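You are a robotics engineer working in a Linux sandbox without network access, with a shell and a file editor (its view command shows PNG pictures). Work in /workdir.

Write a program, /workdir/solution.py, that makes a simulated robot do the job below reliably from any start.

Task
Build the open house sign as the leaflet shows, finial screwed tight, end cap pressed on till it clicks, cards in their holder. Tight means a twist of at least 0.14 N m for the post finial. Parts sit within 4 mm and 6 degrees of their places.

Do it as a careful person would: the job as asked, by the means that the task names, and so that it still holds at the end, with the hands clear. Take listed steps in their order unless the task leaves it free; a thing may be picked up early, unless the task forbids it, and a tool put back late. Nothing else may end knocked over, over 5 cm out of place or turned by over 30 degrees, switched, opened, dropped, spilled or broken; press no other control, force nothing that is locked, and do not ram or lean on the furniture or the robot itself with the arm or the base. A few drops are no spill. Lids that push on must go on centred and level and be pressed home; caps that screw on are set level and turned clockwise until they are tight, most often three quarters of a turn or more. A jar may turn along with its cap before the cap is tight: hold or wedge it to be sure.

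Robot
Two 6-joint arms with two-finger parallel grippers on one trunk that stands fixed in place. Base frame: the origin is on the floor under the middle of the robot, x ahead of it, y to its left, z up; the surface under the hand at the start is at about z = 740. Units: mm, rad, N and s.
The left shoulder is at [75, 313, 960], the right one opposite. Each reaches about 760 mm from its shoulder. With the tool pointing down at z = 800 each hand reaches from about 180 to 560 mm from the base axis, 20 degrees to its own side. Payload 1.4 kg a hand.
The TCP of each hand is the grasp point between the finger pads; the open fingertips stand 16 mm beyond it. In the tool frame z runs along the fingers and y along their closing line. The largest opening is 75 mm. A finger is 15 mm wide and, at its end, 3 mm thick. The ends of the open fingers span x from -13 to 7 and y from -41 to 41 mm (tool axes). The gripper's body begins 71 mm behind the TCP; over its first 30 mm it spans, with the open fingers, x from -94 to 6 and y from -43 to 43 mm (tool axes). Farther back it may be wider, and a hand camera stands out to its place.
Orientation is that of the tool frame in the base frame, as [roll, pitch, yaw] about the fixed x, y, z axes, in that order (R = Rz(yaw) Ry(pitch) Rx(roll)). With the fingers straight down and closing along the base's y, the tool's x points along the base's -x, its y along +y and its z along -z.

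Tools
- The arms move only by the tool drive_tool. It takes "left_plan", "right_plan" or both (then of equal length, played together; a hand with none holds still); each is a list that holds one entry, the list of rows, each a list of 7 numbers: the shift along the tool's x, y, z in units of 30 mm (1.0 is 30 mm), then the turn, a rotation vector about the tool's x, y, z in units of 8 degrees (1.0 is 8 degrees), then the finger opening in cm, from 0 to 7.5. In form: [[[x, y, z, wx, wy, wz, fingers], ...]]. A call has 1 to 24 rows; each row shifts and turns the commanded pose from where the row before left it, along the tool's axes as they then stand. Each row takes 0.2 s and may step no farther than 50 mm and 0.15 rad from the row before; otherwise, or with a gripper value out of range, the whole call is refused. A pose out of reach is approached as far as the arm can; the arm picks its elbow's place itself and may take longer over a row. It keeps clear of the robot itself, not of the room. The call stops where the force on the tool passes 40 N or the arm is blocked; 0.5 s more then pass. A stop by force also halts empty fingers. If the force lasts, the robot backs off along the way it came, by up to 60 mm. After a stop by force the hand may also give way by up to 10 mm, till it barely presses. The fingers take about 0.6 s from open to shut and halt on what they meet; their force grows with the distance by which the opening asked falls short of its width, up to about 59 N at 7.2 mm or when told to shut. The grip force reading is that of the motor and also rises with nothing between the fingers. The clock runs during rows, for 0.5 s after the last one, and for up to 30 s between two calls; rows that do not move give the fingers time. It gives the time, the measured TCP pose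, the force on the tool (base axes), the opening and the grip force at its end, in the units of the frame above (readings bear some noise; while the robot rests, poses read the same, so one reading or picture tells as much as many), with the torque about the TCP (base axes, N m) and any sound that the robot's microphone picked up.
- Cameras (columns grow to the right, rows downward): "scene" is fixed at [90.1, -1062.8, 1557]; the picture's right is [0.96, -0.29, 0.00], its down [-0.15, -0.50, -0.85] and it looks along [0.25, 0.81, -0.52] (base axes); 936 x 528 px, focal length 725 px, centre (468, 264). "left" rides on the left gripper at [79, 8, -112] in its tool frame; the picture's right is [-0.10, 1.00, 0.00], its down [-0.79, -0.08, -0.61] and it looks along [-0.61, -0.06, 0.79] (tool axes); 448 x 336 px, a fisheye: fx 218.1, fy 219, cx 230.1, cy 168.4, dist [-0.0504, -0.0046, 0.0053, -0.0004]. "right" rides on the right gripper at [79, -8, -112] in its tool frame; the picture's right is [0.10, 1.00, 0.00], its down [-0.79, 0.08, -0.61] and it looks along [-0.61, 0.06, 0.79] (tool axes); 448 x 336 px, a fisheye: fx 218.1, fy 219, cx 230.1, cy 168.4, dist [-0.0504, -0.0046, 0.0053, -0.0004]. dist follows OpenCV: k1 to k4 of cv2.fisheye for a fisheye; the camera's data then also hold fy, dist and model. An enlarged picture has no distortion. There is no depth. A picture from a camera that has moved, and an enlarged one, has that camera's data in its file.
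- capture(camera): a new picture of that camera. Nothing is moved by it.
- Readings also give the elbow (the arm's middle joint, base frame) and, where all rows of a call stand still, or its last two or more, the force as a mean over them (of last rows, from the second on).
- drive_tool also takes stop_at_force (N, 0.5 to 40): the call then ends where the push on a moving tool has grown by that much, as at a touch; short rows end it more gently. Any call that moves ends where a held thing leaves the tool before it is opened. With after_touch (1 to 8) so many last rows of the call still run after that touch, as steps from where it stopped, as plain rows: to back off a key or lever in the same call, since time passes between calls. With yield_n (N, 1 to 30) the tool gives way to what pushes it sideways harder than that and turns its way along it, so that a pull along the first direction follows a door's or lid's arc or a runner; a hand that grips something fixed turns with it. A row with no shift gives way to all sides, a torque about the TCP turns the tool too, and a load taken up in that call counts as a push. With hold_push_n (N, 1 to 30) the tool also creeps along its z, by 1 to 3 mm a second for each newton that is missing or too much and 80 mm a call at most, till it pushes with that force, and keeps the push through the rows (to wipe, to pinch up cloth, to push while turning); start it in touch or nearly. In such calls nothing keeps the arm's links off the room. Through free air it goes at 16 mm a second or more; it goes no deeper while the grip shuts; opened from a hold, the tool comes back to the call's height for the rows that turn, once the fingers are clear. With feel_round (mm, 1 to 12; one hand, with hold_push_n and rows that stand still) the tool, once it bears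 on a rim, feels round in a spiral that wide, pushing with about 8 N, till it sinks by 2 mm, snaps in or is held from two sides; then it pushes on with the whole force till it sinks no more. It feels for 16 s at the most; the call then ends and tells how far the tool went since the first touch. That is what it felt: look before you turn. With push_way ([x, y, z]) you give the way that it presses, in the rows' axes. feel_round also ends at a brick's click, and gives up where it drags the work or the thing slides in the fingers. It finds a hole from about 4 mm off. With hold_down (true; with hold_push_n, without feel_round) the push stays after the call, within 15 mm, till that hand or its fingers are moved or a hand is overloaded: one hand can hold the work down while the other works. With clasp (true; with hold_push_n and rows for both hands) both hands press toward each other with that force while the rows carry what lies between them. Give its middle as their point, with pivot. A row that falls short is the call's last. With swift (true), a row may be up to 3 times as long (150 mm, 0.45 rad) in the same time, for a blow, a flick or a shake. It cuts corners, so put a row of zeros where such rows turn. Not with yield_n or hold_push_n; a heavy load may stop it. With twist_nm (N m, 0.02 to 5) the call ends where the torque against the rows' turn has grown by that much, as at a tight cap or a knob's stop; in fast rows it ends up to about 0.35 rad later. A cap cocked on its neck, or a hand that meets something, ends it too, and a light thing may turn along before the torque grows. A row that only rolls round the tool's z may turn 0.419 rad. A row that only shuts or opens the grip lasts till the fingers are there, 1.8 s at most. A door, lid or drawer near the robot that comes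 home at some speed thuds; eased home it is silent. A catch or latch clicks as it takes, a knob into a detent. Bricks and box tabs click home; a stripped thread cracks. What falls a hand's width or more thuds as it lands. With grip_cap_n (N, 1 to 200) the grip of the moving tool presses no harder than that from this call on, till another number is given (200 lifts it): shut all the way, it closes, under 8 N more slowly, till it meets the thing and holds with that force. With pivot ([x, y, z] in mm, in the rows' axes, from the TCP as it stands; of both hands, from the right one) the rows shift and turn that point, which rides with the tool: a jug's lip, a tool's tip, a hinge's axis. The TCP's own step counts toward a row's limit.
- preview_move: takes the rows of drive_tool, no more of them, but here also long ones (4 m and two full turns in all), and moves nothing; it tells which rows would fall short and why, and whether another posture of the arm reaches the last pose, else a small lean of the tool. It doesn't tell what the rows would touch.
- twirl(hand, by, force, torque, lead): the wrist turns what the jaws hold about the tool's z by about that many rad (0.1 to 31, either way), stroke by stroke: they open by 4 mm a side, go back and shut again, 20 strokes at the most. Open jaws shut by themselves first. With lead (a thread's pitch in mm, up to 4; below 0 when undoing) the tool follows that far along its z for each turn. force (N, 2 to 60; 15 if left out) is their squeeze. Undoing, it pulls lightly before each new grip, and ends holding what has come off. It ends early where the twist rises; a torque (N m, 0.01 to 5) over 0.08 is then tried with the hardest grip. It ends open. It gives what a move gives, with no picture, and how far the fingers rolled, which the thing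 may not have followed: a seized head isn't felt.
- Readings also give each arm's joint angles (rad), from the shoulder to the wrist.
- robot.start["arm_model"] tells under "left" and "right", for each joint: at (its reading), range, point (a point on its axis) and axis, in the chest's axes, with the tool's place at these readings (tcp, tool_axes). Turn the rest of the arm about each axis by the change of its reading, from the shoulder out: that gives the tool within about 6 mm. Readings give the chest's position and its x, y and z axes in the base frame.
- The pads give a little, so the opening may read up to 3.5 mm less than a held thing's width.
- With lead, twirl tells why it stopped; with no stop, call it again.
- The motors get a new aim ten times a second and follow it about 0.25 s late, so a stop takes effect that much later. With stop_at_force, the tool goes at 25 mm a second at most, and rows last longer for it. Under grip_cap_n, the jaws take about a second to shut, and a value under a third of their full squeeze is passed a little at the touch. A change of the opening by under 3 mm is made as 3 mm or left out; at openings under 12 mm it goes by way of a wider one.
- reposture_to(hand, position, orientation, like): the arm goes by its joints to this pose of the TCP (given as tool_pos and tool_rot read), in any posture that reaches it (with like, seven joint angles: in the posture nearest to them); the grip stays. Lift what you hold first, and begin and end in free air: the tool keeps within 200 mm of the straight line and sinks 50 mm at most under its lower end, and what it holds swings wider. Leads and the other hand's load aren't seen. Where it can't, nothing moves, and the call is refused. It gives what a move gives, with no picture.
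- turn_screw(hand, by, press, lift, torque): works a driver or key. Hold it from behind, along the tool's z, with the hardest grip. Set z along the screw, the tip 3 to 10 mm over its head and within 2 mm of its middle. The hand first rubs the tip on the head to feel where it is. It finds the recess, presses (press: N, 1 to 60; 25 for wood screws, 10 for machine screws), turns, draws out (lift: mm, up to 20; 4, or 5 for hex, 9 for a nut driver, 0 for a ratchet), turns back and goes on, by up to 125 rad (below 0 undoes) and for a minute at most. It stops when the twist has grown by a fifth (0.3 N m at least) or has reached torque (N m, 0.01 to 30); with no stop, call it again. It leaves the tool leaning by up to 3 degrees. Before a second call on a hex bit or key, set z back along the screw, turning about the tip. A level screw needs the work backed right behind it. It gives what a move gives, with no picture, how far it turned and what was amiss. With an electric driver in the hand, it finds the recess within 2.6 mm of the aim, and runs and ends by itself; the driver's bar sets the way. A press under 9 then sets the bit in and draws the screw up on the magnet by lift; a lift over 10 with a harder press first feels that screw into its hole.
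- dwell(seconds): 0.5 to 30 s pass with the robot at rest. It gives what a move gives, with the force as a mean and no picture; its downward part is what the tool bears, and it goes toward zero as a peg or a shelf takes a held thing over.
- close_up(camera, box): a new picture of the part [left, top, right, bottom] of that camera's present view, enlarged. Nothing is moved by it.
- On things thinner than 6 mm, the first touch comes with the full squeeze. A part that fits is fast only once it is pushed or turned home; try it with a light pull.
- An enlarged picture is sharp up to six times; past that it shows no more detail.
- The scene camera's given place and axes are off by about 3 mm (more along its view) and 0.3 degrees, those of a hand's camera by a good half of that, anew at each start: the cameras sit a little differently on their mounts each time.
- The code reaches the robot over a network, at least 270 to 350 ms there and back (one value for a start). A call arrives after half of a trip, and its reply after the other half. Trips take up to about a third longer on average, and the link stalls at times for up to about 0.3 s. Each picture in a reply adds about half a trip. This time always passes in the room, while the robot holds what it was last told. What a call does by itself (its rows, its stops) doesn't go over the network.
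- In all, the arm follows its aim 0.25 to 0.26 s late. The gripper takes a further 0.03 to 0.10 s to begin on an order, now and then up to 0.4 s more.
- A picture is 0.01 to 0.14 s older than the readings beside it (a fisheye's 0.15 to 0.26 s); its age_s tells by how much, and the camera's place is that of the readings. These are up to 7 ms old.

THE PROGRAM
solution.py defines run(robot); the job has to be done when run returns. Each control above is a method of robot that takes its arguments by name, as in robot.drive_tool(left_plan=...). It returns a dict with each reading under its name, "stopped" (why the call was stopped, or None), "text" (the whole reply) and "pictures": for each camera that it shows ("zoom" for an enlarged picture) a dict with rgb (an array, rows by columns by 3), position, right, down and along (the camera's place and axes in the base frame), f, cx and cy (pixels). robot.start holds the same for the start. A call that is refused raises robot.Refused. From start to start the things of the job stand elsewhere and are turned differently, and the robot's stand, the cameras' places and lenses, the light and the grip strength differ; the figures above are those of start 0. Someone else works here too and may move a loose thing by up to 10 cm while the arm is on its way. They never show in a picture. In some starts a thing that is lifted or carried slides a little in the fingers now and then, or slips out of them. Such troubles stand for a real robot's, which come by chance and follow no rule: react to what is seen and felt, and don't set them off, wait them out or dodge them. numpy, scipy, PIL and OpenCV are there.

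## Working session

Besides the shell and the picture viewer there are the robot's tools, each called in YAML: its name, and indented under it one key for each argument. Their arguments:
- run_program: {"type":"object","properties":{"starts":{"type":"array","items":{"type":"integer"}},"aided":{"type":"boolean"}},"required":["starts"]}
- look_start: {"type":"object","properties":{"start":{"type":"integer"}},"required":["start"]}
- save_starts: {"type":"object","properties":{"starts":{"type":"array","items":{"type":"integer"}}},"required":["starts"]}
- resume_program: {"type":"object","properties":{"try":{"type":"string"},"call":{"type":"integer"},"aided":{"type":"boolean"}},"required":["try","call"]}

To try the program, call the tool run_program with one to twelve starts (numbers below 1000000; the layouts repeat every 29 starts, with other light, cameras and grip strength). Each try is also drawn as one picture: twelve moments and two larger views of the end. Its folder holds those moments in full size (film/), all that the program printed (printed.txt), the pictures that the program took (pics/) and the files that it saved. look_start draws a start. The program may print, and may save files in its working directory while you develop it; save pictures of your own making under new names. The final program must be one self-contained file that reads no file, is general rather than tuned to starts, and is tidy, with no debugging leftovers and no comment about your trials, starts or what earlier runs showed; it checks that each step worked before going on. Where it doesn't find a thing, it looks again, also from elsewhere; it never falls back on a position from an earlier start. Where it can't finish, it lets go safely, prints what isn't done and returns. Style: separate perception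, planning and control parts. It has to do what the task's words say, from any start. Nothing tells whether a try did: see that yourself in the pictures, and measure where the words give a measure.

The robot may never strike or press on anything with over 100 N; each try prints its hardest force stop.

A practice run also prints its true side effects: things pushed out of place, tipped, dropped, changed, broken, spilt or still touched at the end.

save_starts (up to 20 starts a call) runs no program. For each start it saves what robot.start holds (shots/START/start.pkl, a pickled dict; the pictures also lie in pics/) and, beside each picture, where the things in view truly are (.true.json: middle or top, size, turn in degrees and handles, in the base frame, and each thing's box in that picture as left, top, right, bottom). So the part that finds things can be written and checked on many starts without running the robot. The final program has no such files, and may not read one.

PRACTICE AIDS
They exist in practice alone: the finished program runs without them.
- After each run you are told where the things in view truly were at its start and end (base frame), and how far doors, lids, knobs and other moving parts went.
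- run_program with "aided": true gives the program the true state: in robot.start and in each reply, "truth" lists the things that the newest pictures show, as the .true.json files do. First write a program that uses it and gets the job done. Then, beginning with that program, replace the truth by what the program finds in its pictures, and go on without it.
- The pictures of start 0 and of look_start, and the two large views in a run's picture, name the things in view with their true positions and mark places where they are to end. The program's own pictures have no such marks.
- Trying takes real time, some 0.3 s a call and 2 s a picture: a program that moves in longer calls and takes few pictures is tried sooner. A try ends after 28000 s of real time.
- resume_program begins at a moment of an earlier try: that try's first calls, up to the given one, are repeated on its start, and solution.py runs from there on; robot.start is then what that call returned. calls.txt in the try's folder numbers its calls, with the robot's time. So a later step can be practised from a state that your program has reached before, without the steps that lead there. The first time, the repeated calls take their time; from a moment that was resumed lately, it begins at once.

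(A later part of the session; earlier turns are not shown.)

run_program:
  starts: [96,125,154,38,74,103,51,47,42,48,56,44]
  aided: true

```text
start 96: the program ran to its end; ended at 2246 s after 1398 calls; force stops 0; side effects: none; picture: runs/054_start96/film.png
truly, at the start (base frame, mm): sign post middle [387.0, 138.0, 754.0], turned -96.0 degrees; sign arm middle [393.0, -191.0, 754.0], turned -81.0 degrees; brass locking peg middle [451.0, -114.0, 760.0], turned -161.0 degrees; hanging sign panel middle [616.0, 225.0, 806.0], turned -89.0 degrees; rider strip middle [573.0, 250.0, 764.0], turned -89.0 degrees; card holder middle [697.0, 48.0, 754.0], turned -122.0 degrees; sales card pack middle [468.0, 87.0, 765.0], turned 73.0 degrees; arm end cap middle [680.0, -139.0, 749.0], turned 170.0 degrees; post finial middle [476.0, -239.0, 755.0], turned -162.0 degrees; sign parts rack middle [574.0, 224.0, 749.0], turned -89.0 degrees; sign base middle [570.0, -25.0, 768.0], turned -90.0 degrees
truly, at the end (base frame, mm): sign post middle [582.0, 55.0, 858.0], turned 85.0 degrees; sign arm middle [574.0, -30.0, 908.0], turned 87.0 degrees; brass locking peg middle [585.0, 78.0, 919.0], turned -127.0 degrees; hanging sign panel middle [571.0, -45.0, 863.0], turned -96.0 degrees; rider strip middle [572.0, -49.0, 929.0], turned -96.0 degrees; card holder middle [516.0, 37.0, 771.0], turned -96.0 degrees; sales card pack middle [517.0, 37.0, 786.0], turned 85.0 degrees; arm end cap middle [561.0, -155.0, 904.0], turned -174.0 degrees; post finial middle [582.0, 54.0, 973.0], turned -119.0 degrees
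At the holder: the holder isn't where it should lie.
At the cap: a move was stopped: stopped in row 4 (left hand): the arm was blocked; the commanded pose is now the measured one.

start 125: the program ran to its end; ended at 2083 s after 1316 calls; force stops 0; side effects: none; picture: runs/054_start125/film.png
truly, at the start (base frame, mm): sign post middle [387.0, 138.0, 754.0], turned -96.0 degrees; sign arm middle [393.0, -191.0, 754.0], turned -81.0 degrees; brass locking peg middle [451.0, -114.0, 760.0], turned -161.0 degrees; hanging sign panel middle [616.0, 225.0, 806.0], turned -89.0 degrees; rider strip middle [573.0, 250.0, 764.0], turned -89.0 degrees; card holder middle [697.0, 48.0, 754.0], turned -122.0 degrees; sales card pack middle [468.0, 87.0, 765.0], turned 73.0 degrees; arm end cap middle [680.0, -139.0, 749.0], turned 170.0 degrees; post finial middle [476.0, -239.0, 755.0], turned -162.0 degrees; sign base middle [570.0, -25.0, 768.0], turned -90.0 degrees; sign parts rack middle [574.0, 224.0, 749.0], turned -89.0 degrees
truly, at the end (base frame, mm): sign post middle [582.0, 54.0, 858.0], turned -96.0 degrees; sign arm middle [574.0, -32.0, 908.0], turned 84.0 degrees; brass locking peg middle [585.0, 76.0, 919.0], turned 163.0 degrees; hanging sign panel middle [572.0, -48.0, 863.0], turned -95.0 degrees; rider strip middle [572.0, -51.0, 929.0], turned -96.0 degrees; card holder middle [517.0, 36.0, 771.0], turned 84.0 degrees; sales card pack middle [518.0, 37.0, 786.0], turned 84.0 degrees; arm end cap middle [560.0, -156.0, 904.0], turned -8.0 degrees; post finial middle [582.0, 52.0, 973.0], turned -123.0 degrees

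start 154: the program ran to its end; ended at 2413 s after 1750 calls; force stops 0; side effects: sign tip on the floor; picture: runs/054_start154/film.png
truly, at the start (base frame, mm): sign post middle [387.0, 138.0, 754.0], turned -96.0 degrees; sign arm middle [393.0, -191.0, 754.0], turned -81.0 degrees; brass locking peg middle [451.0, -114.0, 760.0], turned -161.0 degrees; hanging sign panel middle [616.0, 225.0, 806.0], turned -89.0 degrees; rider strip middle [573.0, 250.0, 764.0], turned -89.0 degrees; card holder middle [697.0, 48.0, 754.0], turned -122.0 degrees; sales card pack middle [468.0, 87.0, 765.0], turned 73.0 degrees; arm end cap middle [680.0, -139.0, 749.0], turned 170.0 degrees; post finial middle [476.0, -239.0, 755.0], turned -162.0 degrees; sign parts rack middle [574.0, 224.0, 749.0], turned -89.0 degrees; sign base middle [570.0, -25.0, 768.0], turned -90.0 degrees
truly, at the end (base frame, mm): sign post middle [582.0, 56.0, 858.0], turned 85.0 degrees; sign arm middle [576.0, -29.0, 908.0], turned 93.0 degrees; brass locking peg middle [585.0, 80.0, 919.0], turned -13.0 degrees; hanging sign panel middle [574.0, -45.0, 863.0], turned -95.0 degrees; rider strip middle [573.0, 250.0, 764.0], turned -89.0 degrees; card holder middle [439.0, 129.0, 754.0], turned -120.0 degrees; sales card pack middle [439.0, 376.0, 765.0], turned 122.0 degrees; post finial middle [476.0, -239.0, 755.0], turned -162.0 degrees
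At the cap: a move was stopped: stopped in row 4 (left hand): the arm was blocked; the commanded pose is now the measured one.
At the cap: the fingers shut to 15 mm on the cap.
At the cap: the cap isn't found.
At the cap: the cap isn't found.
At the cap: the cap isn't found.
At the cap: the cap isn't found.
At the cap: the cap isn't found.

start 38: the program ran to its end; ended at 2576 s after 1641 calls; force stops 0; side effects: none; picture: runs/054_start38/film.png
truly, at the start (base frame, mm): sign post middle [387.0, 138.0, 754.0], turned -96.0 degrees; sign arm middle [394.0, -190.0, 754.0], turned -81.0 degrees; brass locking peg middle [451.0, -114.0, 760.0], turned -161.0 degrees; hanging sign panel middle [616.0, 225.0, 806.0], turned -89.0 degrees; rider strip middle [573.0, 250.0, 764.0], turned -89.0 degrees; card holder middle [697.0, 48.0, 754.0], turned -122.0 degrees; sales card pack middle [468.0, 87.0, 765.0], turned 73.0 degrees; arm end cap middle [680.0, -139.0, 749.0], turned 170.0 degrees; post finial middle [476.0, -239.0, 755.0], turned -162.0 degrees; sign parts rack middle [574.0, 224.0, 749.0], turned -89.0 degrees; sign base middle [570.0, -25.0, 768.0], turned -90.0 degrees
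truly, at the end (base frame, mm): sign post middle [585.0, 58.0, 858.0], turned 85.0 degrees; sign arm middle [578.0, -27.0, 908.0], turned 85.0 degrees; brass locking peg middle [587.0, 82.0, 919.0], turned 117.0 degrees; hanging sign panel middle [578.0, -41.0, 863.0], turned -95.0 degrees; rider strip middle [577.0, -43.0, 929.0], turned -95.0 degrees; card holder middle [520.0, 40.0, 771.0], turned 85.0 degrees; sales card pack middle [519.0, 41.0, 786.0], turned 85.0 degrees; arm end cap middle [568.0, -151.0, 903.0], turned -16.0 degrees; post finial middle [585.0, 56.0, 973.0], turned -133.0 degrees
At the holder: the holder is another way round than it seemed.
At the post: the post is another way round than it seemed.
At the post: the post is another way round than it seemed.
At the post: the right hand met something.
At the holder: the holder is another way round than it seemed.

start 74: the program ran to its end; ended at 2189 s after 1211 calls; force stops 0; side effects: none; picture: runs/054_start74/film.png
truly, at the start (base frame, mm): sign post middle [382.0, 73.0, 754.0], turned -99.0 degrees; sign arm middle [322.0, -207.0, 754.0], turned -74.0 degrees; brass locking peg middle [435.0, 275.0, 760.0], turned -133.0 degrees; hanging sign panel middle [603.0, 224.0, 806.0], turned -88.0 degrees; rider strip middle [560.0, 248.0, 764.0], turned -88.0 degrees; card holder middle [712.0, -56.0, 754.0], turned 141.0 degrees; sales card pack middle [464.0, 137.0, 765.0], turned 98.0 degrees; arm end cap middle [563.0, -286.0, 749.0], turned 9.0 degrees; post finial middle [466.0, -344.0, 755.0], turned -70.0 degrees
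truly, at the end (base frame, mm): sign post middle [510.0, 10.0, 858.0], turned 85.0 degrees; sign arm middle [502.0, -76.0, 908.0], turned 85.0 degrees; brass locking peg middle [512.0, 33.0, 919.0], turned -129.0 degrees; hanging sign panel middle [501.0, -89.0, 863.0], turned -95.0 degrees; rider strip middle [501.0, -94.0, 929.0], turned -95.0 degrees; card holder middle [443.0, -9.0, 771.0], turned -95.0 degrees; sales card pack middle [443.0, -9.0, 786.0], turned 85.0 degrees; arm end cap middle [492.0, -200.0, 904.0], turned 173.0 degrees; post finial middle [510.0, 9.0, 973.0], turned 125.0 degrees
At the holder: a move was stopped: stopped in row 4 (right hand): the held thing left the tool; the commanded pose is now the measured one.

start 103: the program ran to its end; ended at 1898 s after 1141 calls; force stops 0; side effects: none; picture: runs/054_start103/film.png
truly, at the start (base frame, mm): sign post middle [382.0, 73.0, 754.0], turned -99.0 degrees; sign arm middle [322.0, -207.0, 754.0], turned -74.0 degrees; brass locking peg middle [435.0, 275.0, 760.0], turned -133.0 degrees; hanging sign panel middle [603.0, 224.0, 806.0], turned -88.0 degrees; rider strip middle [560.0, 248.0, 764.0], turned -88.0 degrees; card holder middle [712.0, -56.0, 754.0], turned 141.0 degrees; sales card pack middle [464.0, 137.0, 765.0], turned 98.0 degrees; arm end cap middle [563.0, -286.0, 749.0], turned 9.0 degrees; post finial middle [466.0, -343.0, 755.0], turned -69.0 degrees; sign parts rack middle [561.0, 222.0, 749.0], turned -88.0 degrees; sign base middle [520.0, -75.0, 768.0], turned -90.0 degrees
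truly, at the end (base frame, mm): sign post middle [509.0, 8.0, 858.0], turned 84.0 degrees; sign arm middle [501.0, -77.0, 908.0], turned 81.0 degrees; brass locking peg middle [511.0, 32.0, 919.0], turned -175.0 degrees; hanging sign panel middle [499.0, -91.0, 863.0], turned -96.0 degrees; rider strip middle [499.0, -94.0, 929.0], turned -96.0 degrees; card holder middle [443.0, -10.0, 771.0], turned -96.0 degrees; sales card pack middle [443.0, -11.0, 786.0], turned 84.0 degrees; arm end cap middle [488.0, -201.0, 904.0], turned 157.0 degrees; post finial middle [509.0, 7.0, 973.0], turned -165.0 degrees

start 51: the program ran to its end; ended at 1942 s after 1235 calls; force stops 0; side effects: none; picture: runs/054_start51/film.png
truly, at the start (base frame, mm): sign post middle [477.0, 88.0, 754.0], turned -130.0 degrees; sign arm middle [281.0, -163.0, 754.0], turned -146.0 degrees; brass locking peg middle [609.0, 44.0, 760.0], turned 34.0 degrees; hanging sign panel middle [709.0, -62.0, 806.0], turned -139.0 degrees; rider strip middle [701.0, -13.0, 764.0], turned -139.0 degrees; card holder middle [569.0, -272.0, 754.0], turned -129.0 degrees; sales card pack middle [536.0, 51.0, 765.0], turned -109.0 degrees; arm end cap middle [214.0, -135.0, 749.0], turned -48.0 degrees; post finial middle [340.0, -2.0, 755.0], turned 70.0 degrees; sign base middle [491.0, -173.0, 768.0], turned -135.0 degrees; sign parts rack middle [681.0, -30.0, 749.0], turned -139.0 degrees
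truly, at the end (base frame, mm): sign post middle [507.0, -106.0, 858.0], turned -114.0 degrees; sign arm middle [471.0, -185.0, 908.0], turned 66.0 degrees; brass locking peg middle [517.0, -85.0, 919.0], turned 54.0 degrees; hanging sign panel middle [465.0, -197.0, 863.0], turned -114.0 degrees; rider strip middle [464.0, -201.0, 929.0], turned -115.0 degrees; card holder middle [438.0, -103.0, 771.0], turned -113.0 degrees; sales card pack middle [438.0, -101.0, 786.0], turned -113.0 degrees; arm end cap middle [419.0, -298.0, 904.0], turned 163.0 degrees; post finial middle [507.0, -107.0, 973.0], turned 111.0 degrees
At the base: the sign isn't where it was.

start 47: the program ran to its end; ended at 1742 s after 1058 calls; force stops 0; side effects: none; picture: runs/054_start47/film.png
truly, at the start (base frame, mm): sign post middle [393.0, -63.0, 754.0], turned -136.0 degrees; sign arm middle [234.0, -149.0, 754.0], turned -139.0 degrees; brass locking peg middle [417.0, 98.0, 760.0], turned -94.0 degrees; hanging sign panel middle [645.0, 20.0, 806.0], turned -168.0 degrees; rider strip middle [662.0, 66.0, 764.0], turned -168.0 degrees; card holder middle [264.0, -388.0, 754.0], turned -142.0 degrees; sales card pack middle [686.0, -103.0, 765.0], turned 36.0 degrees; arm end cap middle [254.0, -297.0, 749.0], turned 135.0 degrees; post finial middle [448.0, -322.0, 755.0], turned 1.0 degrees; sign base middle [421.0, -173.0, 768.0], turned -135.0 degrees; sign leaflet middle [447.0, -536.0, 873.0], turned -138.0 degrees
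truly, at the end (base frame, mm): sign post middle [452.0, -113.0, 858.0], turned -116.0 degrees; sign arm middle [413.0, -189.0, 908.0], turned 64.0 degrees; brass locking peg middle [462.0, -92.0, 919.0], turned 29.0 degrees; hanging sign panel middle [406.0, -201.0, 863.0], turned -117.0 degrees; rider strip middle [405.0, -204.0, 929.0], turned -117.0 degrees; card holder middle [383.0, -106.0, 771.0], turned -115.0 degrees; sales card pack middle [383.0, -105.0, 786.0], turned 65.0 degrees; arm end cap middle [356.0, -301.0, 904.0], turned -26.0 degrees; post finial middle [451.0, -114.0, 973.0], turned 158.0 degrees; sign leaflet middle [447.0, -536.0, 873.0], turned -138.0 degrees

start 42: the program ran to its end; ended at 2148 s after 1287 calls; force stops 0; side effects: none; picture: runs/054_start42/film.png
truly, at the start (base frame, mm): sign post middle [325.0, -69.0, 754.0], turned -100.0 degrees; sign arm middle [390.0, -427.0, 754.0], turned -89.0 degrees; brass locking peg middle [386.0, -174.0, 760.0], turned 23.0 degrees; hanging sign panel middle [544.0, 104.0, 806.0], turned -73.0 degrees; rider strip middle [496.0, 116.0, 764.0], turned -73.0 degrees; card holder middle [661.0, -282.0, 754.0], turned 116.0 degrees; sales card pack middle [696.0, 20.0, 765.0], turned 43.0 degrees; arm end cap middle [525.0, -394.0, 749.0], turned -81.0 degrees; post finial middle [286.0, -324.0, 755.0], turned -150.0 degrees; sign base middle [520.0, -225.0, 768.0], turned -90.0 degrees; sign parts rack middle [504.0, 91.0, 749.0], turned -73.0 degrees
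truly, at the end (base frame, mm): sign post middle [504.0, -137.0, 858.0], turned -86.0 degrees; sign arm middle [509.0, -224.0, 907.0], turned 94.0 degrees; brass locking peg middle [503.0, -116.0, 919.0], turned 22.0 degrees; hanging sign panel middle [510.0, -242.0, 863.0], turned -88.0 degrees; rider strip middle [510.0, -243.0, 929.0], turned -87.0 degrees; card holder middle [441.0, -165.0, 771.0], turned -86.0 degrees; sales card pack middle [442.0, -164.0, 786.0], turned -86.0 degrees; arm end cap middle [516.0, -349.0, 903.0], turned -176.0 degrees; post finial middle [504.0, -138.0, 973.0], turned -177.0 degrees
truly, parts that move: back door lever turns from 0 (shut) to 40 (open) degrees: -0 at the start, -0 to -0 on the way, -0 at the end
At the base: the base hasn't gone where it should.
At the rider: the rider has turned too far in the hand.
At the rider: the rider doesn't go home.
At the arm: the fingers shut to 36 mm on the arm.

start 48: the program ran to its end; ended at 1844 s after 1130 calls; force stops 0; side effects: none; picture: runs/054_start48/film.png
truly, at the start (base frame, mm): sign post middle [361.0, 27.0, 754.0], turned -90.0 degrees; sign arm middle [378.0, -223.0, 754.0], turned -86.0 degrees; brass locking peg middle [625.0, 23.0, 760.0], turned 174.0 degrees; hanging sign panel middle [536.0, 116.0, 806.0], turned -94.0 degrees; rider strip middle [496.0, 144.0, 764.0], turned -94.0 degrees; card holder middle [545.0, -406.0, 754.0], turned -9.0 degrees; sales card pack middle [683.0, -59.0, 765.0], turned -50.0 degrees; arm end cap middle [599.0, -487.0, 749.0], turned 51.0 degrees; post finial middle [313.0, -276.0, 755.0], turned 157.0 degrees; sign base middle [520.0, -175.0, 768.0], turned -90.0 degrees; sign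 parts rack middle [494.0, 118.0, 749.0], turned -94.0 degrees
truly, at the end (base frame, mm): sign post middle [521.0, -97.0, 858.0], turned -101.0 degrees; sign arm middle [503.0, -181.0, 908.0], turned 81.0 degrees; brass locking peg middle [526.0, -74.0, 919.0], turned 180.0 degrees; hanging sign panel middle [499.0, -195.0, 863.0], turned -103.0 degrees; rider strip middle [499.0, -198.0, 929.0], turned -102.0 degrees; card holder middle [454.0, -109.0, 771.0], turned 79.0 degrees; sales card pack middle [454.0, -109.0, 786.0], turned -101.0 degrees; arm end cap middle [476.0, -303.0, 904.0], turned -12.0 degrees; post finial middle [520.0, -99.0, 973.0], turned 102.0 degrees
truly, parts that move: back door lever turns from 0 (shut) to 40 (open) degrees: -0 at the start, -0 to -0 on the way, -0 at the end
At the arm: the right hand met something.

start 56: the program ran to its end; ended at 1856 s after 1121 calls; force stops 0; side effects: none; picture: runs/054_start56/film.png
truly, at the start (base frame, mm): sign post middle [276.0, -91.0, 754.0], turned -91.0 degrees; sign arm middle [358.0, -242.0, 754.0], turned -90.0 degrees; brass locking peg middle [523.0, -335.0, 760.0], turned -155.0 degrees; hanging sign panel middle [515.0, 76.0, 806.0], turned -94.0 degrees; rider strip middle [475.0, 105.0, 764.0], turned -94.0 degrees; card holder middle [499.0, -433.0, 754.0], turned -66.0 degrees; sales card pack middle [693.0, 28.0, 765.0], turned 93.0 degrees; arm end cap middle [423.0, -515.0, 749.0], turned -163.0 degrees; post finial middle [357.0, -565.0, 755.0], turned -103.0 degrees; sign parts rack middle [473.0, 79.0, 749.0], turned -94.0 degrees
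truly, at the end (base frame, mm): sign post middle [525.0, -102.0, 858.0], turned -105.0 degrees; sign arm middle [500.0, -185.0, 908.0], turned 77.0 degrees; hanging sign panel middle [496.0, -198.0, 863.0], turned -106.0 degrees; rider strip middle [495.0, -201.0, 929.0], turned -106.0 degrees; card holder middle [456.0, -108.0, 771.0], turned -106.0 degrees; sales card pack middle [456.0, -108.0, 786.0], turned 75.0 degrees; arm end cap middle [465.0, -304.0, 904.0], turned 162.0 degrees; post finial middle [524.0, -103.0, 973.0], turned 113.0 degrees

start 44: the program ran to its end; ended at 1643 s after 1040 calls; force stops 0; side effects: none; picture: runs/054_start44/film.png
truly, at the start (base frame, mm): sign post middle [281.0, 187.0, 754.0], turned -95.0 degrees; sign arm middle [340.0, -146.0, 754.0], turned -95.0 degrees; brass locking peg middle [406.0, 198.0, 760.0], turned -159.0 degrees; hanging sign panel middle [598.0, 309.0, 806.0], turned -110.0 degrees; rider strip middle [567.0, 348.0, 764.0], turned -110.0 degrees; card holder middle [421.0, -336.0, 754.0], turned -170.0 degrees; sales card pack middle [355.0, 435.0, 765.0], turned -31.0 degrees; arm end cap middle [513.0, -216.0, 749.0], turned -72.0 degrees; post finial middle [582.0, -268.0, 755.0], turned 122.0 degrees; sign parts rack middle [558.0, 324.0, 749.0], turned -110.0 degrees; sign base middle [470.0, 25.0, 768.0], turned -90.0 degrees
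truly, at the end (base frame, mm): sign post middle [495.0, 109.0, 858.0], turned 90.0 degrees; sign arm middle [495.0, 23.0, 908.0], turned 90.0 degrees; brass locking peg middle [496.0, 132.0, 919.0], turned 80.0 degrees; hanging sign panel middle [495.0, 7.0, 863.0], turned -91.0 degrees; rider strip middle [495.0, 4.0, 929.0], turned -90.0 degrees; card holder middle [431.0, 85.0, 771.0], turned -90.0 degrees; sales card pack middle [431.0, 85.0, 786.0], turned 90.0 degrees; arm end cap middle [494.0, -102.0, 904.0], turned -180.0 degrees; post finial middle [495.0, 108.0, 974.0], turned -5.0 degrees
At the rider: the rider has slid in the hand.
```

```bash
cd /workdir; cat tr.sh w.sh; for s in 154 96; do echo == $s; grep -n -E "MOVE cap|TROUBLE|WHERE| cap [0-9]|ENTERED cap|gap|TEXT" runs/054_start$s/trace.txt | grep -A40 "MOVE cap take.* $" | tail -42 | cut -c1-210; done
```

```text
#!/bin/bash
# tr.sh run [pattern]   (exact run name, else prefix; env F first field, W width, T tail, A/B = awk from/to patterns)
p=/workdir/runs/${1%/}; if [ -d $p ]; then ds=$p; else ds=$(ls -dv $p*); fi
for d in $ds; do [ "$ds" != $p ] && echo "== ${d##*_}"
awk -v a="${A:-.}" -v b="${B:-^$}" '$0~a{f=1} f{print} f&&$0~b{exit}' $d/trace.txt | grep -E "${2:-.}" | cut -d' ' -f${F:-3}- | sed -E 's/([0-9]\.[0-9])[0-9]/\1/g; s/ +/ /g; s/\[ /[/g; s/ \]/]/g; s/-?\b0\.0?([] ])/0\1/g' | cut -c1-${W:-150} | tail -${T:-100000}; done 2>&1 | head -${H:-120}
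#!/bin/bash
# w.sh run from to [regex]: the trace between two call numbers
awk -v a=$2 -v b=$3 '$1>=a&&$1<=b' /workdir/runs/$1/trace.txt | grep -E "${4:-.}" | grep -v checkpoint | cut -d' ' -f1,3- | sed -E "s/([0-9]\.[0-9])[0-9]/\1/g; s/ +/ /g; s/\[ /[/g; s/ \]/]/g; s/-?\b0\.0?([] ])/0\1/g; s/moved //; s/install make_move //; s/fit#/#/; s/ 0.0mm 0.0deg//; s/[',]//g" | cut -c1-${W:-110} | head -${H:-40}
== 154
646:768 2161s MOVE cap take right 5.05 3.79  
657:782 2181s gap 28.7 30
662:786 2187s MOVE cap place right 1.23 inf  
691:825 2258s ENTERED cap 1
699:839 2283s cap 8 6.89 [-1.07  0.    2.21] [[-3.7, 5.9, 3.7], [-4.4, 1.8, 1.1]]
700:840 2286s cap 16 11.14 [-2.32  0.11  1.75] [[-1.6, 6.9, 3.8], [1.6, -3.4, 0.0]]
701:841 2290s cap 22 12.13 [-3.54  0.2   1.88] [[-0.1, 11.5, 2.7], [3.1, -6.7, -1.3]]
702:842 2293s cap 27 13.59 [-4.31  0.22  3.1 ] [[-2.9, 14.5, 2.5], [2.6, -8.4, -1.7]]
703:843 2297s cap 32 14.64 [-3.68  0.1   5.14] [[-5.4, 19.8, 2.9], [-1.7, -10.3, -0.4]]
704:844 2300s cap 37 15.59 [-3.26  0.05  5.65] [[-3.0, 22.8, 2.8], [-7.3, -10.1, 0.4]]
705:845 2304s cap 42 15.95 [-4.94  0.24  3.7 ] [[-1.7, 23.0, 4.1], [4.0, -16.4, -2.6]]
706:846 2307s TEXT drive_tool stops so far: 1 | stopped in row 4 (left hand): the arm was blocked; the commanded pose is now the measured one
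707:847 2309s TEXT reposture_to stops so far: 1
708:848 2311s TEXT reposture_to stops so far: 1
710:848 2311s TROUBLE a move was stopped: stopped in row 4 (left hand): the arm was blocked; the commanded pose is now the measured one
711:848 2311s WHERE install make_move place seat press_on drive
713:849 2313s TEXT drive_tool stops so far: 1
714:850 2316s TEXT drive_tool stops so far: 1
715:851 2318s TEXT drive_tool heard: thud | stops so far: 1
716:852 2320s TEXT drive_tool heard: thud, thud, thud | stops so far: 1
717:853 2321s TEXT drive_tool stops so far: 1
722:859 2328s TEXT drive_tool stops so far: 1
728:864 2336s TEXT drive_tool stops so far: 1
732:870 2343s TEXT drive_tool stops so far: 1
736:876 2351s TEXT drive_tool stops so far: 1
737:877 2352s TEXT drive_tool stops so far: 1
738:878 2354s TEXT drive_tool stops so far: 1
739:879 2356s TEXT drive_tool stops so far: 1
756:898 2379s FIND cap 0 0.2 off 1016mm 90deg
759:899 2382s TEXT drive_tool stops so far: 1
760:900 2385s TEXT drive_tool stops so far: 1
762:903 2387s TEXT drive_tool stops so far: 1
764:904 2388s TEXT drive_tool stops so far: 1
766:905 2389s TEXT drive_tool stops so far: 1
769:908 2391s TEXT drive_tool stops so far: 1
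771:909 2393s TEXT drive_tool stops so far: 1
772:909 2393s gap 24.1 24.6
776:915 2403s TEXT drive_tool stops so far: 1
781:921 2412s TEXT drive_tool stops so far: 1
786:927 2421s TEXT drive_tool stops so far: 1
788:928 2422s TEXT drive_tool stops so far: 1
== 96
619:777 2333s MOVE cap take right 5.28 4.03  
628:788 2345s gap 28.6 30
633:791 2349s MOVE cap place right 1.2 inf  
652:817 2390s ENTERED cap 0
663:833 2431s cap 8 0.72 [-0.68  0.13 -2.66] [[-5.9, 5.7, 3.1], [0.7, -4.3, 0.6]]
664:834 2434s cap 16 2.13 [-2.23  0.32 -4.38] [[-5.5, 9.5, 2.9], [2.7, -10.3, -1.2]]
665:835 2438s cap 22 4.18 [-1.11  0.13 -0.85] [[-7.2, 14.7, 2.8], [-6.9, -8.8, 0.7]]
666:836 2442s cap 27 5.22 [-2.64  0.29 -1.47] [[-5.5, 17.9, 4.9], [2.8, -14.9, 0.0]]
667:837 2445s cap 32 5.73 [-3.76  0.42 -2.38] [[-5.1, 19.1, 3.0], [3.8, -17.3, -2.1]]
668:838 2449s cap 37 6.89 [-2.42  0.19  1.69] [[-6.5, 24.1, 4.2], [-2.2, -17.3, 0.5]]
669:839 2452s cap 42 7.98 [-4.57  0.35  3.23] [[-6.5, 29.1, 4.3], [2.9, -23.4, -2.5]]
670:840 2456s TEXT drive_tool stops so far: 1 | stopped in row 4 (left hand): the arm was blocked; the commanded pose is now the measured one
671:841 2458s TEXT reposture_to stops so far: 1
672:842 2460s TEXT reposture_to stops so far: 1
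673:842 2460s TROUBLE a move was stopped: stopped in row 4 (left hand): the arm was blocked; the commanded pose is now the measured one
674:842 2460s WHERE install make_move place seat press_on drive
676:843 2463s TEXT drive_tool stops so far: 1
677:844 2466s TEXT drive_tool stops so far: 1
678:845 2469s TEXT drive_tool stops so far: 1
683:851 2483s TEXT drive_tool stops so far: 1
697:867 2505s MOVE cap place right 1.22 inf  
698:868 2507s TEXT drive_tool stops so far: 1
699:869 2513s TEXT drive_tool stops so far: 1
700:870 2515s TEXT drive_tool stops so far: 1
705:876 2524s TEXT drive_tool stops so far: 1
706:877 2525s TEXT drive_tool stops so far: 1
708:878 2527s TEXT drive_tool stops so far: 1
713:884 2536s TEXT drive_tool stops so far: 1
715:885 2537s TEXT drive_tool stops so far: 1
717:886 2538s TEXT drive_tool stops so far: 1
719:887 2540s TEXT drive_tool stops so far: 1
721:888 2541s TEXT drive_tool stops so far: 1
723:889 2543s TEXT drive_tool stops so far: 1
728:894 2550s ENTERED cap 0
729:895 2553s TEXT drive_tool stops so far: 1
730:896 2558s TEXT drive_tool stops so far: 1
732:899 2562s TEXT drive_tool stops so far: 1
734:900 2563s TEXT drive_tool stops so far: 1
736:901 2565s TEXT drive_tool stops so far: 1
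738:902 2566s TEXT drive_tool stops so far: 1
741:905 2569s TEXT drive_tool stops so far: 1
```

```bash
cd /workdir; cat src/60_hands.py; for d in runs/054_* runs/052_* runs/051_*; do echo -n "${d#runs/} "; grep -E " cap [0-9]+ " $d/trace.txt | grep -v -E "FIND|ENTERED|PLACED" | tail -1 | cut -d' ' -f4- | cut -c1-100; done
```

```text
# ======================================================================================
# Control: moving the arms
# ======================================================================================

class Trouble(Exception):
    """A step did not go as it should; the text says how."""


class Hands:
    """Drives the soft arms by joint angles, making up for their friction and droop from the readings."""

    FRICTION = np.array([0.8, 3.2, 1.5, 6.5, 6.5, 7.5]) / 1000  # how far each joint trails its aim

    def __init__(self, robot, belief):
        self.robot, self.belief, self.reply = robot, belief, robot.start
        self.drawn = {side: Kinematics(side, robot.start) for side in SIDES}
        self.aim, self.opening = dict(belief.q), dict.fromkeys(SIDES, WIDEST)
        self.droop = {side: np.zeros(6) for side in SIDES}
        self.clicked = False  # something has been heard to click home, and not to come off since
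        self.thudded = False  # something has been heard to fall

    def call(self, control, **arguments):
        try:
            self.reply = control(**arguments)
        except self.robot.Refused as refusal:
            raise Trouble(f"a move was refused: {refusal}") from None
        heard = " ".join(re.findall("heard: .*", self.reply["text"]))
        for sound in re.findall("click|snap|pop", heard):
            self.clicked = sound != "pop"
        self.thudded |= "thud" in heard
        self.belief.read(self.reply)

    def renew_aim(self, side):
        """Commands the present pose outright, so that the aim from which rows count is known."""
        self.aim[side] = self.within_limits(side, self.belief.q[side] + self.droop[side])
        tool = self.drawn[side].tool(self.aim[side])
        self.call(self.robot.reposture_to, hand=side, position=tool[:3, 3].tolist(),
                  orientation=Rotation.from_matrix(tool[:3, :3]).as_euler("xyz").tolist(),
                  like=list(map(float, self.reply[f"{side}_joint angles"])))

    def within_limits(self, side, q):
        return np.clip(q, self.drawn[side].low + (0.01, 0.01, -0.05, 0.01, 0.01, 0.01), self.drawn[side].high - 0.01)

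    def drive(self, aims, pace=1.0, **options):
        """Leads each named hand through its joint aims, in rows of at most pace times the longest allowed.

        A move with a twist stop may end early; the reason is then given back.
        """
        tracks = {side: np.vstack([self.aim[side], self.within_limits(side, np.array(q))]) for side, q in aims.items()}
        knots = np.arange(len(next(iter(tracks.values()))), dtype=float)

        def rows_at(side, times):
            tools = self.drawn[side].tool(np.stack([np.interp(times, knots, q) for q in tracks[side].T], 1))
            steps = inv(tools[:-1]) @ tools[1:]
            return np.c_[steps[:, :3, 3] / 30, rotvec(steps[:, :3, :3]) / (8 * DEG),
                         np.full(len(steps), self.opening[side] / 10)]

        fine = np.linspace(0, knots[-1], 8 * len(knots) - 7)
        sizes = np.max([np.maximum(norm(rows[:, :3]) / 1.45, norm(rows[:, 3:6]) / 0.95)
                        for rows in (rows_at(side, fine) for side in tracks)], 0)
        counts = np.maximum(np.ceil(8 * sizes.reshape(-1, 8).max(1) / pace), 1)
        times = np.concatenate([[0], *(k + np.arange(1, count + 1) / count for k, count in enumerate(counts))])
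        for first in range(0, len(times) - 1, 24):
            plans = {f"{side}_plan": [rows_at(side, times[first:first + 25]).tolist()] for side in tracks}
            self.call(self.robot.drive_tool, **plans, **options)
            if why := self.reply["stopped"]:
                for side in tracks:
                    self.renew_aim(side)
                if "twist_nm" in options and "passed its limit" not in why:
                    return why
                raise Trouble(f"a move was stopped: {why}")
        self.aim.update({side: track[-1] for side, track in tracks.items()})
        return ""

    def joints_for(self, side, tools):
        q, room = self.belief.arms[side].solve(tools @ inv(self.belief.local[side]))
        if np.min(room) < -0.12:
            raise Trouble(f"the {side} hand can't reach that far")
        return q

    def lead(self, side, step):
        """How far the aim must lie beyond the joints while they make a step."""
        return self.droop[side] + np.clip(step, -self.FRICTION, self.FRICTION)

    def go(self, side, waypoints, pace=1.0, learning=0.4):
        """Goes through joint waypoints in free air, and learns the droop from where it arrives."""
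        aims = waypoints + self.lead(side, np.diff([self.belief.q[side], *waypoints], axis=0))
        self.drive({side: [*aims, aims[-1]]}, pace)
        if self.lags(side) and norm(self.reply[f"{side}_contact_force"]) < 12:
            self.renew_aim(side)
            self.drive({side: [aims[-1]] * 2}, 0.3)
        self.check_free(side)
        self.droop[side] = np.clip(self.droop[side] + learning * (waypoints[-1] - self.belief.q[side]), -0.03, 0.03)

    def leeway(self, side):
        """How far a hand may trail its aim in free air; an outstretched arm sags and trails most."""
        stretch = norm((self.belief[side][:3, 3] - self.drawn[side].origin)[:2])
        return np.interp(stretch, (480, 600), (11, 19))

    def lags(self, side):
        droop = np.clip(self.aim[side] - self.belief.q[side], np.minimum(self.droop[side], 0), np.maximum(self.droop[side], 0))
        lag = difference(*self.drawn[side].tool([self.aim[side] - droop, self.belief.q[side]]))
        lag[2] -= np.clip(lag[2], 0, 6)
        if norm(lag[:3]) > 7 or norm(lag[3:]) > 3 * DEG: trace("LAG", lag / (1, 1, 1, DEG, DEG, DEG), self.belief.q[side], self.reply[f"{side}_contact_force"])
        return norm(lag[:3]) > self.leeway(side) or norm(lag[3:]) > 4 * DEG

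    def check_free(self, side):
        """Gives way at once if something has held the hand back."""
        if self.lags(side):
            self.renew_aim(side)
            raise Trouble(f"the {side} hand met something")

    def relax(self, *sides):
        self.drive({side: np.linspace(self.aim[side], self.belief.q[side] + self.droop[side], 4)[1:] for side in sides})

    def reach(self, side, tool, step=12.0):
        """Goes straight to a true tool pose."""
        start = self.belief[side]
        count = int(norm(difference(tool, start) * (1, 1, 1, 150, 150, 150)) / step) + 1
        self.go(side, self.joints_for(side, np.array([between(start, tool, k / count) for k in range(1, count + 1)])))

    def bends(self, side, point):
        """How far the aims must lie beyond the joints for each newton (along x, y and z) pressed with at a point."""
        return (self.belief.arms[side].jacobian(self.belief.q[side], point)[:3] / Kinematics.STIFFNESS).T

    def grip(self, side, opening, force=200):
        self.opening[side] = float(np.clip(opening, 0, WIDEST))
        self.drive({side: [self.aim[side]] * 3}, grip_cap_n=force)
        return self.belief.gap[side]


class Glide:
    """Leads a hand, or the part in it, along a straight way, on which pose_at gives its pose for each depth.

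    While the joints keep turning the same way their lag stays the same, so that one of its points,
    the nose, can be steered finely by small shifts of the aim.
    """

    CATCH = 2.5  # a leading corner is set about this deep into the mouth

    def __init__(self, hands, side, name, pose_at, nose=(0, 0, 0)):
        self.hands, self.belief, self.side, self.name, self.pose_at = hands, hands.belief, side, name, pose_at
        self.nose, self.askew, self.bias, self.steps = np.array(nose, float), pose(), np.zeros(6), 0
        self.part, self.asked = PARTS.get(name), self.depth
        self.entry = None  # the hand's pose on the part, from before the part was caught in its seat

    @property
    def way(self):
        return (self.pose_at(1) - self.pose_at(0))[:3, 3]

    @property
    def point(self):
        return apply(self.belief[self.name], self.nose)

    def miss(self, depth):
        return self.point - apply(self.pose_at(depth) @ self.askew, self.nose)

    @property
    def depth(self):
        return self.miss(0) @ self.way

    @property
    def aside(self):
        return norm(self.miss(self.depth))

    @property
    def hold(self):
        """The hand's pose on the part. What the seat bends is not followed, for the bending would then grow and grow."""
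        hold, along = self.belief.relative(self.side, self.name)[0], self.way @ self.pose_at(0)[:3, :3]
        return hold if self.entry is None else shifted(self.entry, along * (along @ (hold - self.entry)[:3, 3]))

    def joints(self, depth, askew):
        wanted = self.pose_at(depth) @ askew
        wanted = shifted(turned(wanted, self.bias[3:], apply(wanted, self.nose)), self.bias[:3])
        return self.hands.joints_for(self.side, wanted @ self.hold)

    def aims(self, depths):
        ahead = np.where(np.diff([self.asked, *depths]) < 0, -10, 10)
        here, before = (np.array([self.joints(depth, self.askew) for depth in each]) for each in (depths, depths - ahead))
        self.asked = depths[-1]
        return here + self.hands.lead(self.side, here - before)

    def stations(self, depth, step):
        return np.linspace(self.asked, depth, int(abs(depth - self.asked) / step) + 3)[1:]

    def steer_to(self, depth):
        """Goes on through free air, and learns from where the nose arrives."""
        self.hands.drive({self.side: self.aims(self.stations(depth, 8))})
        self.hands.check_free(self.side)
        turn = difference(self.belief[self.name], self.pose_at(depth) @ self.askew)[3:]
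        trace("steer", depth, self.miss(depth), turn / DEG)
        self.steps += 1
        self.bias -= max(0.7 - 0.1 * self.steps, 0.4) * np.r_[self.miss(depth), turn * (norm(turn) > 0.8 * DEG)]
        if norm(self.bias[:3]) > 1.35 * self.hands.leeway(self.side):
            self.relax()
            raise Trouble(f"something holds the {self.side} hand off its way")

    def home_in(self, depth, within, tries=4):
        for _ in range(tries):
            self.steer_to(depth)
            if self.aside < within:
                break

    def sideways(self, out, mm, newtons, twist=0.0):
        """A change of the aims that makes a nose slide over a face, by a distance and against a drag, and turn on it."""
        jacobian = self.belief.arms[self.side].jacobian(self.belief.q[self.side], self.point)
        give, sink = self.compliance @ out, self.compliance @ self.way
        shift = mm * out + newtons * (give - sink * (give @ self.way) / (sink @ self.way))
        damping = np.diag([300, 300, 300, 0, 0, 0])  # keeps a nearly straight elbow from flapping
        return jacobian.T @ np.linalg.solve(jacobian @ jacobian.T + damping, np.r_[shift, twist * self.way])

    def push(self, newtons):
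        return self.hands.bends(self.side, self.point) @ self.way * newtons

    @property
    def compliance(self):
        return self.belief.arms[self.side].compliance(self.belief.q[self.side], self.point)

    def press_to(self, depth, force=0.0, wiggle=0.0):
        """Goes on in touch and ends pushing with a force; a wiggle circles and twists about the way meanwhile."""
        aims = self.aims(np.r_[np.linspace(self.asked, depth, 15)[1:] if wiggle else self.stations(depth, 3), depth])
        count, out = len(aims), unit(np.cross(self.way, (1, 2, 3)))
        aims += np.minimum(np.arange(1, count + 1) / 3, 1)[:, None] * self.push(force)
        twist = 0 if self.part is None or self.part.round else 0.5 / norm(self.part.corner)
        for k in range(1, count - 1) if wiggle else ():
            size = wiggle * min(k / (count - 6), 1)
            aims[k] += self.sideways(rot(self.way * k * 1.2) @ out, size, 0.3 * size, twist * np.sin(0.75 * (count - 1 - k)))
        self.hands.drive({self.side: aims})
        trace("press", depth, force, wiggle, "->", self.depth, self.miss(self.depth), difference(self.belief[self.name], self.pose_at(depth))[3:] / DEG, self.hands.reply[f"{self.side}_contact_force"])
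        return self.depth

    def corners(self):
        """The corners of the nose, first those in which a shove also bears it down."""
        bearing, reach = np.linalg.solve(self.compliance, self.way) @ self.pose_at(0)[:3, :3], np.array(self.part.corner)
        return sorted(np.unique(corners(-reach, reach), axis=0), key=lambda corner: -self.inset(corner) @ bearing)

    def inset(self, corner):
        return np.sign(-corner if self.part.hollow else corner) * self.part.inset

    def leaning(self, corner):
        """The part's own motion by which a corner of its nose leads and points into the mouth."""
        slopes = np.clip(self.CATCH / np.maximum(2 * np.abs(corner) - self.part.inset, 1), 3.5 * DEG, 14 * DEG)
        tilt = np.cross(np.sign(corner) * slopes, self.way @ self.pose_at(0)[:3, :3])
        return shifted(turned(pose(), tilt, self.nose + corner), -self.inset(corner))

    def line_up(self, depth, askew):
        self.asked, self.askew = depth, askew
        self.hands.go(self.side, [self.joints(depth, askew)], pace=0.3, learning=0)

    def edge_in(self, corner, depth):
        """Sets the leading corner in, slides it into the mouth's corner, rights the part there and goes on to a depth."""
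        home, push = shifted(self.askew, self.inset(corner)), self.push(1)
        half = turned(pose(), rotvec(home[:3, :3]) / 2, self.nose + corner)
        shove = self.sideways(self.pose_at(0)[:3, :3] @ np.sign(self.inset(corner)), 2.3, 0.6)
        stages = ((1.5, self.askew, 0, 0, 3), (2.5, self.askew, 0, 0.7, 2), (2.5, home, 1, 0.9, 7), (5, half, 1, 1.5, 4),
                  (6, pose(), 0.5, 1.5, 4), (depth, pose(), 0, 2, 3))
        aims, last = [self.hands.aim[self.side]], self.joints(self.asked, self.askew)
        for self.asked, self.askew, aside, ahead, rows in stages:
            q = self.joints(self.asked, self.askew) + aside * shove
            aims += list(np.linspace(aims[-1], q + self.hands.lead(self.side, 3 * (q - last)) + ahead * push, rows + 1)[1:])
            last = q
        self.hands.drive({self.side: aims[1:]})
        trace("edge", corner, "->", self.depth, self.miss(self.depth))

    def back_to(self, depth):
        self.relax()
        self.hands.drive({self.side: self.aims(self.stations(depth, 4))})

    def relax(self):
        self.asked = self.depth
        self.hands.relax(self.side)


054_start103 37 14.37 [-2.8   0.06  4.34] [[8.0, 20.1, 2.0], [-1.8, -14.3, 0.0]]
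054_start125 32 16.83 [-3.94  0.19  5.93] [[-3.6, 18.2, 2.2], [4.2, -11.7, -2.4]]
054_start154 42 15.95 [-4.94  0.24  3.7 ] [[-1.7, 23.0, 4.1], [4.0, -16.4, -2.6]]
054_start38 37 17.04 [-4.15  0.12  4.1 ] [[-7.2, 16.2, -3.4], [3.1, -12.6, -0.7]]
054_start42 32 16.87 [-2.47 -0.2   3.51] [[0.4, 18.8, -0.9], [3.3, -14.7, -1.8]]
054_start44 42 14.97 [-1.6  -0.12  4.32] [[3.7, 22.8, 1.2], [3.3, -12.3, -1.3]]
054_start47 42 9.12 [-3.17  1.2   9.76] [[8.1, 23.5, 0.8], [-6.4, -13.1, -2.0]]
054_start48 42 13.78 [-3.78  0.49  8.62] [[2.7, 25.6, -0.3], [-0.3, -16.5, -1.3]]
054_start51 27 13.76 [ 0.8  -0.64  8.7 ] [[-4.2, 23.6, 6.7], [-1.7, -11.5, -1.1]]
054_start56 42 13.05 [-3.14  0.79  3.88] [[8.5, 22.9, 2.5], [-2.6, -14.1, -2.8]]
054_start74 37 14.98 [-4.25  0.23  3.96] [[-6.0, 21.7, -0.1], [1.7, -15.7, -1.6]]
054_start96 37 13.99 [-2.14  0.04  4.1 ] [[-1.9, 21.6, 1.7], [-2.7, -7.9, 0.2]]
052_start103 57 15.52 [-6.61  0.38  4.4 ] [[-1.7, 26.4, -1.5], [-0.1, -16.9, -1.2]]
052_start125 42 15.52 [-3.    0.29 10.6 ] [[-0.5, 26.1, 1.1], [3.5, -16.8, -1.9]]
052_start154 42 16.62 [-5.89  0.63  8.97] [[-2.4, 25.9, 3.9], [-7.2, -13.4, -2.4]]
052_start74 37 12.53 [-3.   -0.17  7.3 ] [[-5.9, 20.8, -1.4], [1.5, -13.4, -1.2]]
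052_start76 37 12.66 [-3.12  1.13  7.75] [[13.0, 17.0, 3.0], [-4.1, -8.3, -1.8]]
052_start77 37 14.67 [-6.27  1.01  6.87] [[9.0, 17.9, 0.5], [1.3, -16.2, -3.7]]
052_start78 42 15.85 [-3.28 -0.15  4.07] [[-5.3, 17.4, 0.5], [-0.5, -15.9, -1.9]]
052_start80 32 15.37 [ 3.01 -1.6  10.37] [[3.5, 23.9, 2.2], [-2.7, -16.9, -0.7]]
052_start84 32 12.55 [-4.34 -0.18  4.3 ] [[1.3, 19.4, 0.7], [4.8, -10.9, -3.5]]
052_start86 42 14.14 [-3.06 -0.15  3.92] [[4.5, 24.4, 0.2], [-0.3, -13.4, -1.9]]
052_start93 37 15.78 [-6.74 -0.27  7.6 ] [[2.6, 20.2, 3.0], [3.3, -17.0, -0.9]]
052_start96 42 16.97 [-5.55  0.54  5.67] [[0.8, 23.0, 1.7], [3.4, -14.1, -1.1]]
051_start100 32 14.77 [-2.54  0.01  3.82] [[-1.1, 20.5, 2.6], [-2.9, -11.4, -2.0]]
051_start30 27 13.02 [-2.89 -0.13  3.82] [[-2.9, 16.3, 4.0], [3.2, -12.4, -1.9]]
051_start33 37 15.55 [-1.63 -0.22  4.75] [[-0.3, 20.5, 2.3], [2.1, -12.1, -0.9]]
051_start34 42 14.81 [ 0.01 -0.14  3.59] [[-6.2, 23.2, 1.7], [-4.9, -13.3, -0.7]]
051_start35 27 11.57 [-3.19  0.07  0.61] [[-1.8, 15.5, 1.3], [3.1, -9.0, -3.2]]
051_start36 37 12.95 [-2.03 -0.11  3.8 ] [[3.7, 23.4, 2.4], [-1.4, -8.0, -1.3]]
051_start37 32 13.98 [-4.96 -0.46  6.65] [[-2.3, 19.1, 2.4], [0.4, -12.9, -0.3]]
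051_start38 051_start56 42 14.3 [-4.72  0.67  8.82] [[4.6, 25.9, 0.9], [-6.0, -14.1, -1.8]]
051_start57 42 15.37 [-7.09 -0.3   2.03] [[-0.1, 26.0, -0.1], [3.5, -17.2, -1.2]]
051_start69 37 15.67 [-2.6  -0.13  4.35] [[-6.7, 17.4, 0.2], [4.4, -13.9, -0.3]]
051_start82 42 14.14 [-4.47 -0.08  2.91] [[-5.2, 22.2, 1.1], [0.5, -12.5, -1.8]]
```

```bash
cd /workdir; H=70 W=170 ./w.sh 054_start154 786 899 | grep -v "stops so far: 1$"; sed -n '846,856p' runs/054_start154/calls.txt | cut -c1-200; ls runs/054_start154/film
```

```text
786 #300 base++++ n211 f66 w48 2.0mm 0.3deg
786 #301 cap n166 f80 w50 0.5mm 0.3deg
786 held [0.1 -0.4 -0.5 0 -0.1 0]
786 MOVE cap place right 1.2 inf 
793 #302 base++++ n844 f63 w68 2.8mm 0.6deg
793 #303 cap n220 f53 w33 0.1mm 0.8deg
793 seen -16.3 [-0.4 0 0.2] [1.1 -1.2 0.3]
795 steer -11.0 [0.2 0.2 1.5] [0.5 0.1 -0.2]
796 steer -8.0 [0 0.1 -0.3] [0.5 0.2 -0.2]
800 #304 base++++ n851 f64 w65 1.2mm 0.2deg
800 #305 cap n203 f58 w40 0.4mm 3.3deg
800 seen -9.0 [0.5 0 -1.7] [-1.0 0.9 -3.2]
801 steer -5.0 [2.4 0 1.0] [-0.2 -0.1 -0.4]
802 steer -2.5 [-0.2 -0.2 -1.7] [-0.1 0.2 -0.1]
803 steer -2.5 [0 -0.2 -1.8] [-0.2 0 -0.1]
804 steer -2.5 [0.1 -0.1 -0.4] [-0.2 0 -0.1]
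805 press 3.0 1 0 -> 2.2 [-0.1 0 0.3] [-0.2 -0.1 -0.2] [5.1 -5.1 -1.4]
809 #306 base++++ n812 f66 w66 1.5mm 0.2deg
809 #307 cap n217 f54 w34 0.1mm 0.3deg
809 seen -1.6 [-1.5 0.1 -1.9] [0.4 0.3 -0.6]
813 steer -11.0 [-0.2 -0.5 3.6] [0.6 -0.2 -0.2]
814 steer -8.0 [-0.4 -0.5 0.5] [0.6 0 -0.2]
818 #308 base++++ n828 f67 w62 3.0mm 0.3deg
818 #309 cap n219 f50 w29 0.3mm 0.8deg
818 seen -4.9 [-0.6 0 1.3] [0.7 0.1 0.8]
819 steer -5.0 [-0.4 0.7 0.8] [0.6 0.1 0]
820 steer -2.5 [-0.1 0 -0.3] [0.6 0.1 0]
821 press 3.0 1 0 -> 2.1 [0.1 0 -1.0] [0.5 -0.1 0] [5.6 -4.6 -1.6]
825 #310 base++++ n822 f67 w70 1.6mm 0.2deg
825 #311 cap n203 f56 w30 0.3mm 0.1deg
825 seen 1.4 [0.4 0 -1.0] [0.6 0.1 -0.6]
825 ENTERED cap 1
829 #312 base++++ n561 f66 w59 0.7mm 0.1deg
830 steer -30.0 [1.0 -0.6 1.2] [-0.3 -0.4 0]
831 steer -16 [0 -0.2 1.4] [-0.5 -0.5 0.1]
832 steer -6 [0 -0.9 0] [-0.1 -0.1 0]
834 #313 base++++ n449 f69 w58 0.9mm 0.1deg
835 steer 0 [0.5 -0.8 0.4] [-0.2 0 0.1]
836 steer 0 [1.0 0 0.4] [-0.2 0 0.1]
839 cap 8 6.8 [-1.0 0 2.2] [[-3.7 5.9 3.7] [-4.4 1.8 1.1]]
840 cap 16 11.1 [-2.3 0.1 1.7] [[-1.6 6.9 3.8] [1.6 -3.4 0]]
841 cap 22 12.1 [-3.5 0.2 1.8] [[-0.1 11.5 2.7] [3.1 -6.7 -1.3]]
842 cap 27 13.5 [-4.3 0.2 3.1] [[-2.9 14.5 2.5] [2.6 -8.4 -1.7]]
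843 cap 32 14.6 [-3.6 0.1 5.1] [[-5.4 19.8 2.9] [-1.7 -10.3 -0.4]]
844 cap 37 15.5 [-3.2 0 5.6] [[-3.0 22.8 2.8] [-7.3 -10.1 0.4]]
845 cap 42 15.9 [-4.9 0.2 3.7] [[-1.7 23.0 4.1] [4.0 -16.4 -2.6]]
846 TEXT drive_tool stops so far: 1 | stopped in row 4 (left hand): the arm was blocked; the commanded pose is now the measured one
848 released at -1.1 4.3 1.8
848 TROUBLE a move was stopped: stopped in row 4 (left hand): the arm was blocked; the commanded pose is now the measured one
848 WHERE place seat press_on drive
858 #314 base+++++ n1243 f64 w66 3.4mm 0.4deg
858 #315 post n337 f70 w54 0.1mm 0.3deg
858 #316 peg n95 f60 w40 0.1mm 0.2deg
858 SIGN {post: 0.2/0.9 peg: -0.2/0.1} true po+0.5 ar+0.3 pa+3.0
863 #317 base+++++ n1255 f56 w61 1.2mm 0.1deg
863 #318 arm n196 f74 w44 0.4mm 0.2deg
863 #319 panel n345 f54 w46 0.4mm 0.1deg
863 #320 cap n157 f4 w2 0.5mm 0.2deg
863 SIGN {arm: -0.1/2.0 panel: 3.3/0.9 cap: -0.8/1.6} true po+0.5 ar+0.3 pa+3.0
869 #321 base+++++ n1378 f56 w52 2.5mm 0.3deg
869 #322 cap n271 f3 w3 0.2mm 0.3deg
846 1259.2 s drive_tool
847 1260.3 s reposture_to
848 1261.3 s reposture_to
849 1263.0 s drive_tool
850 1265.2 s drive_tool
851 1266.8 s drive_tool
852 1269.1 s drive_tool
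853 1271.2 s drive_tool
854 1271.6 s capture
855 1272.1 s close_up
856 1272.6 s capture
00_0s.png
01_122s.png
02_309s.png
03_805s.png
04_1193s.png
05_1565s.png
06_1781s.png
07_1912s.png
08_2035s.png
09_2182s.png
10_2318s.png
11_2413s.png
```

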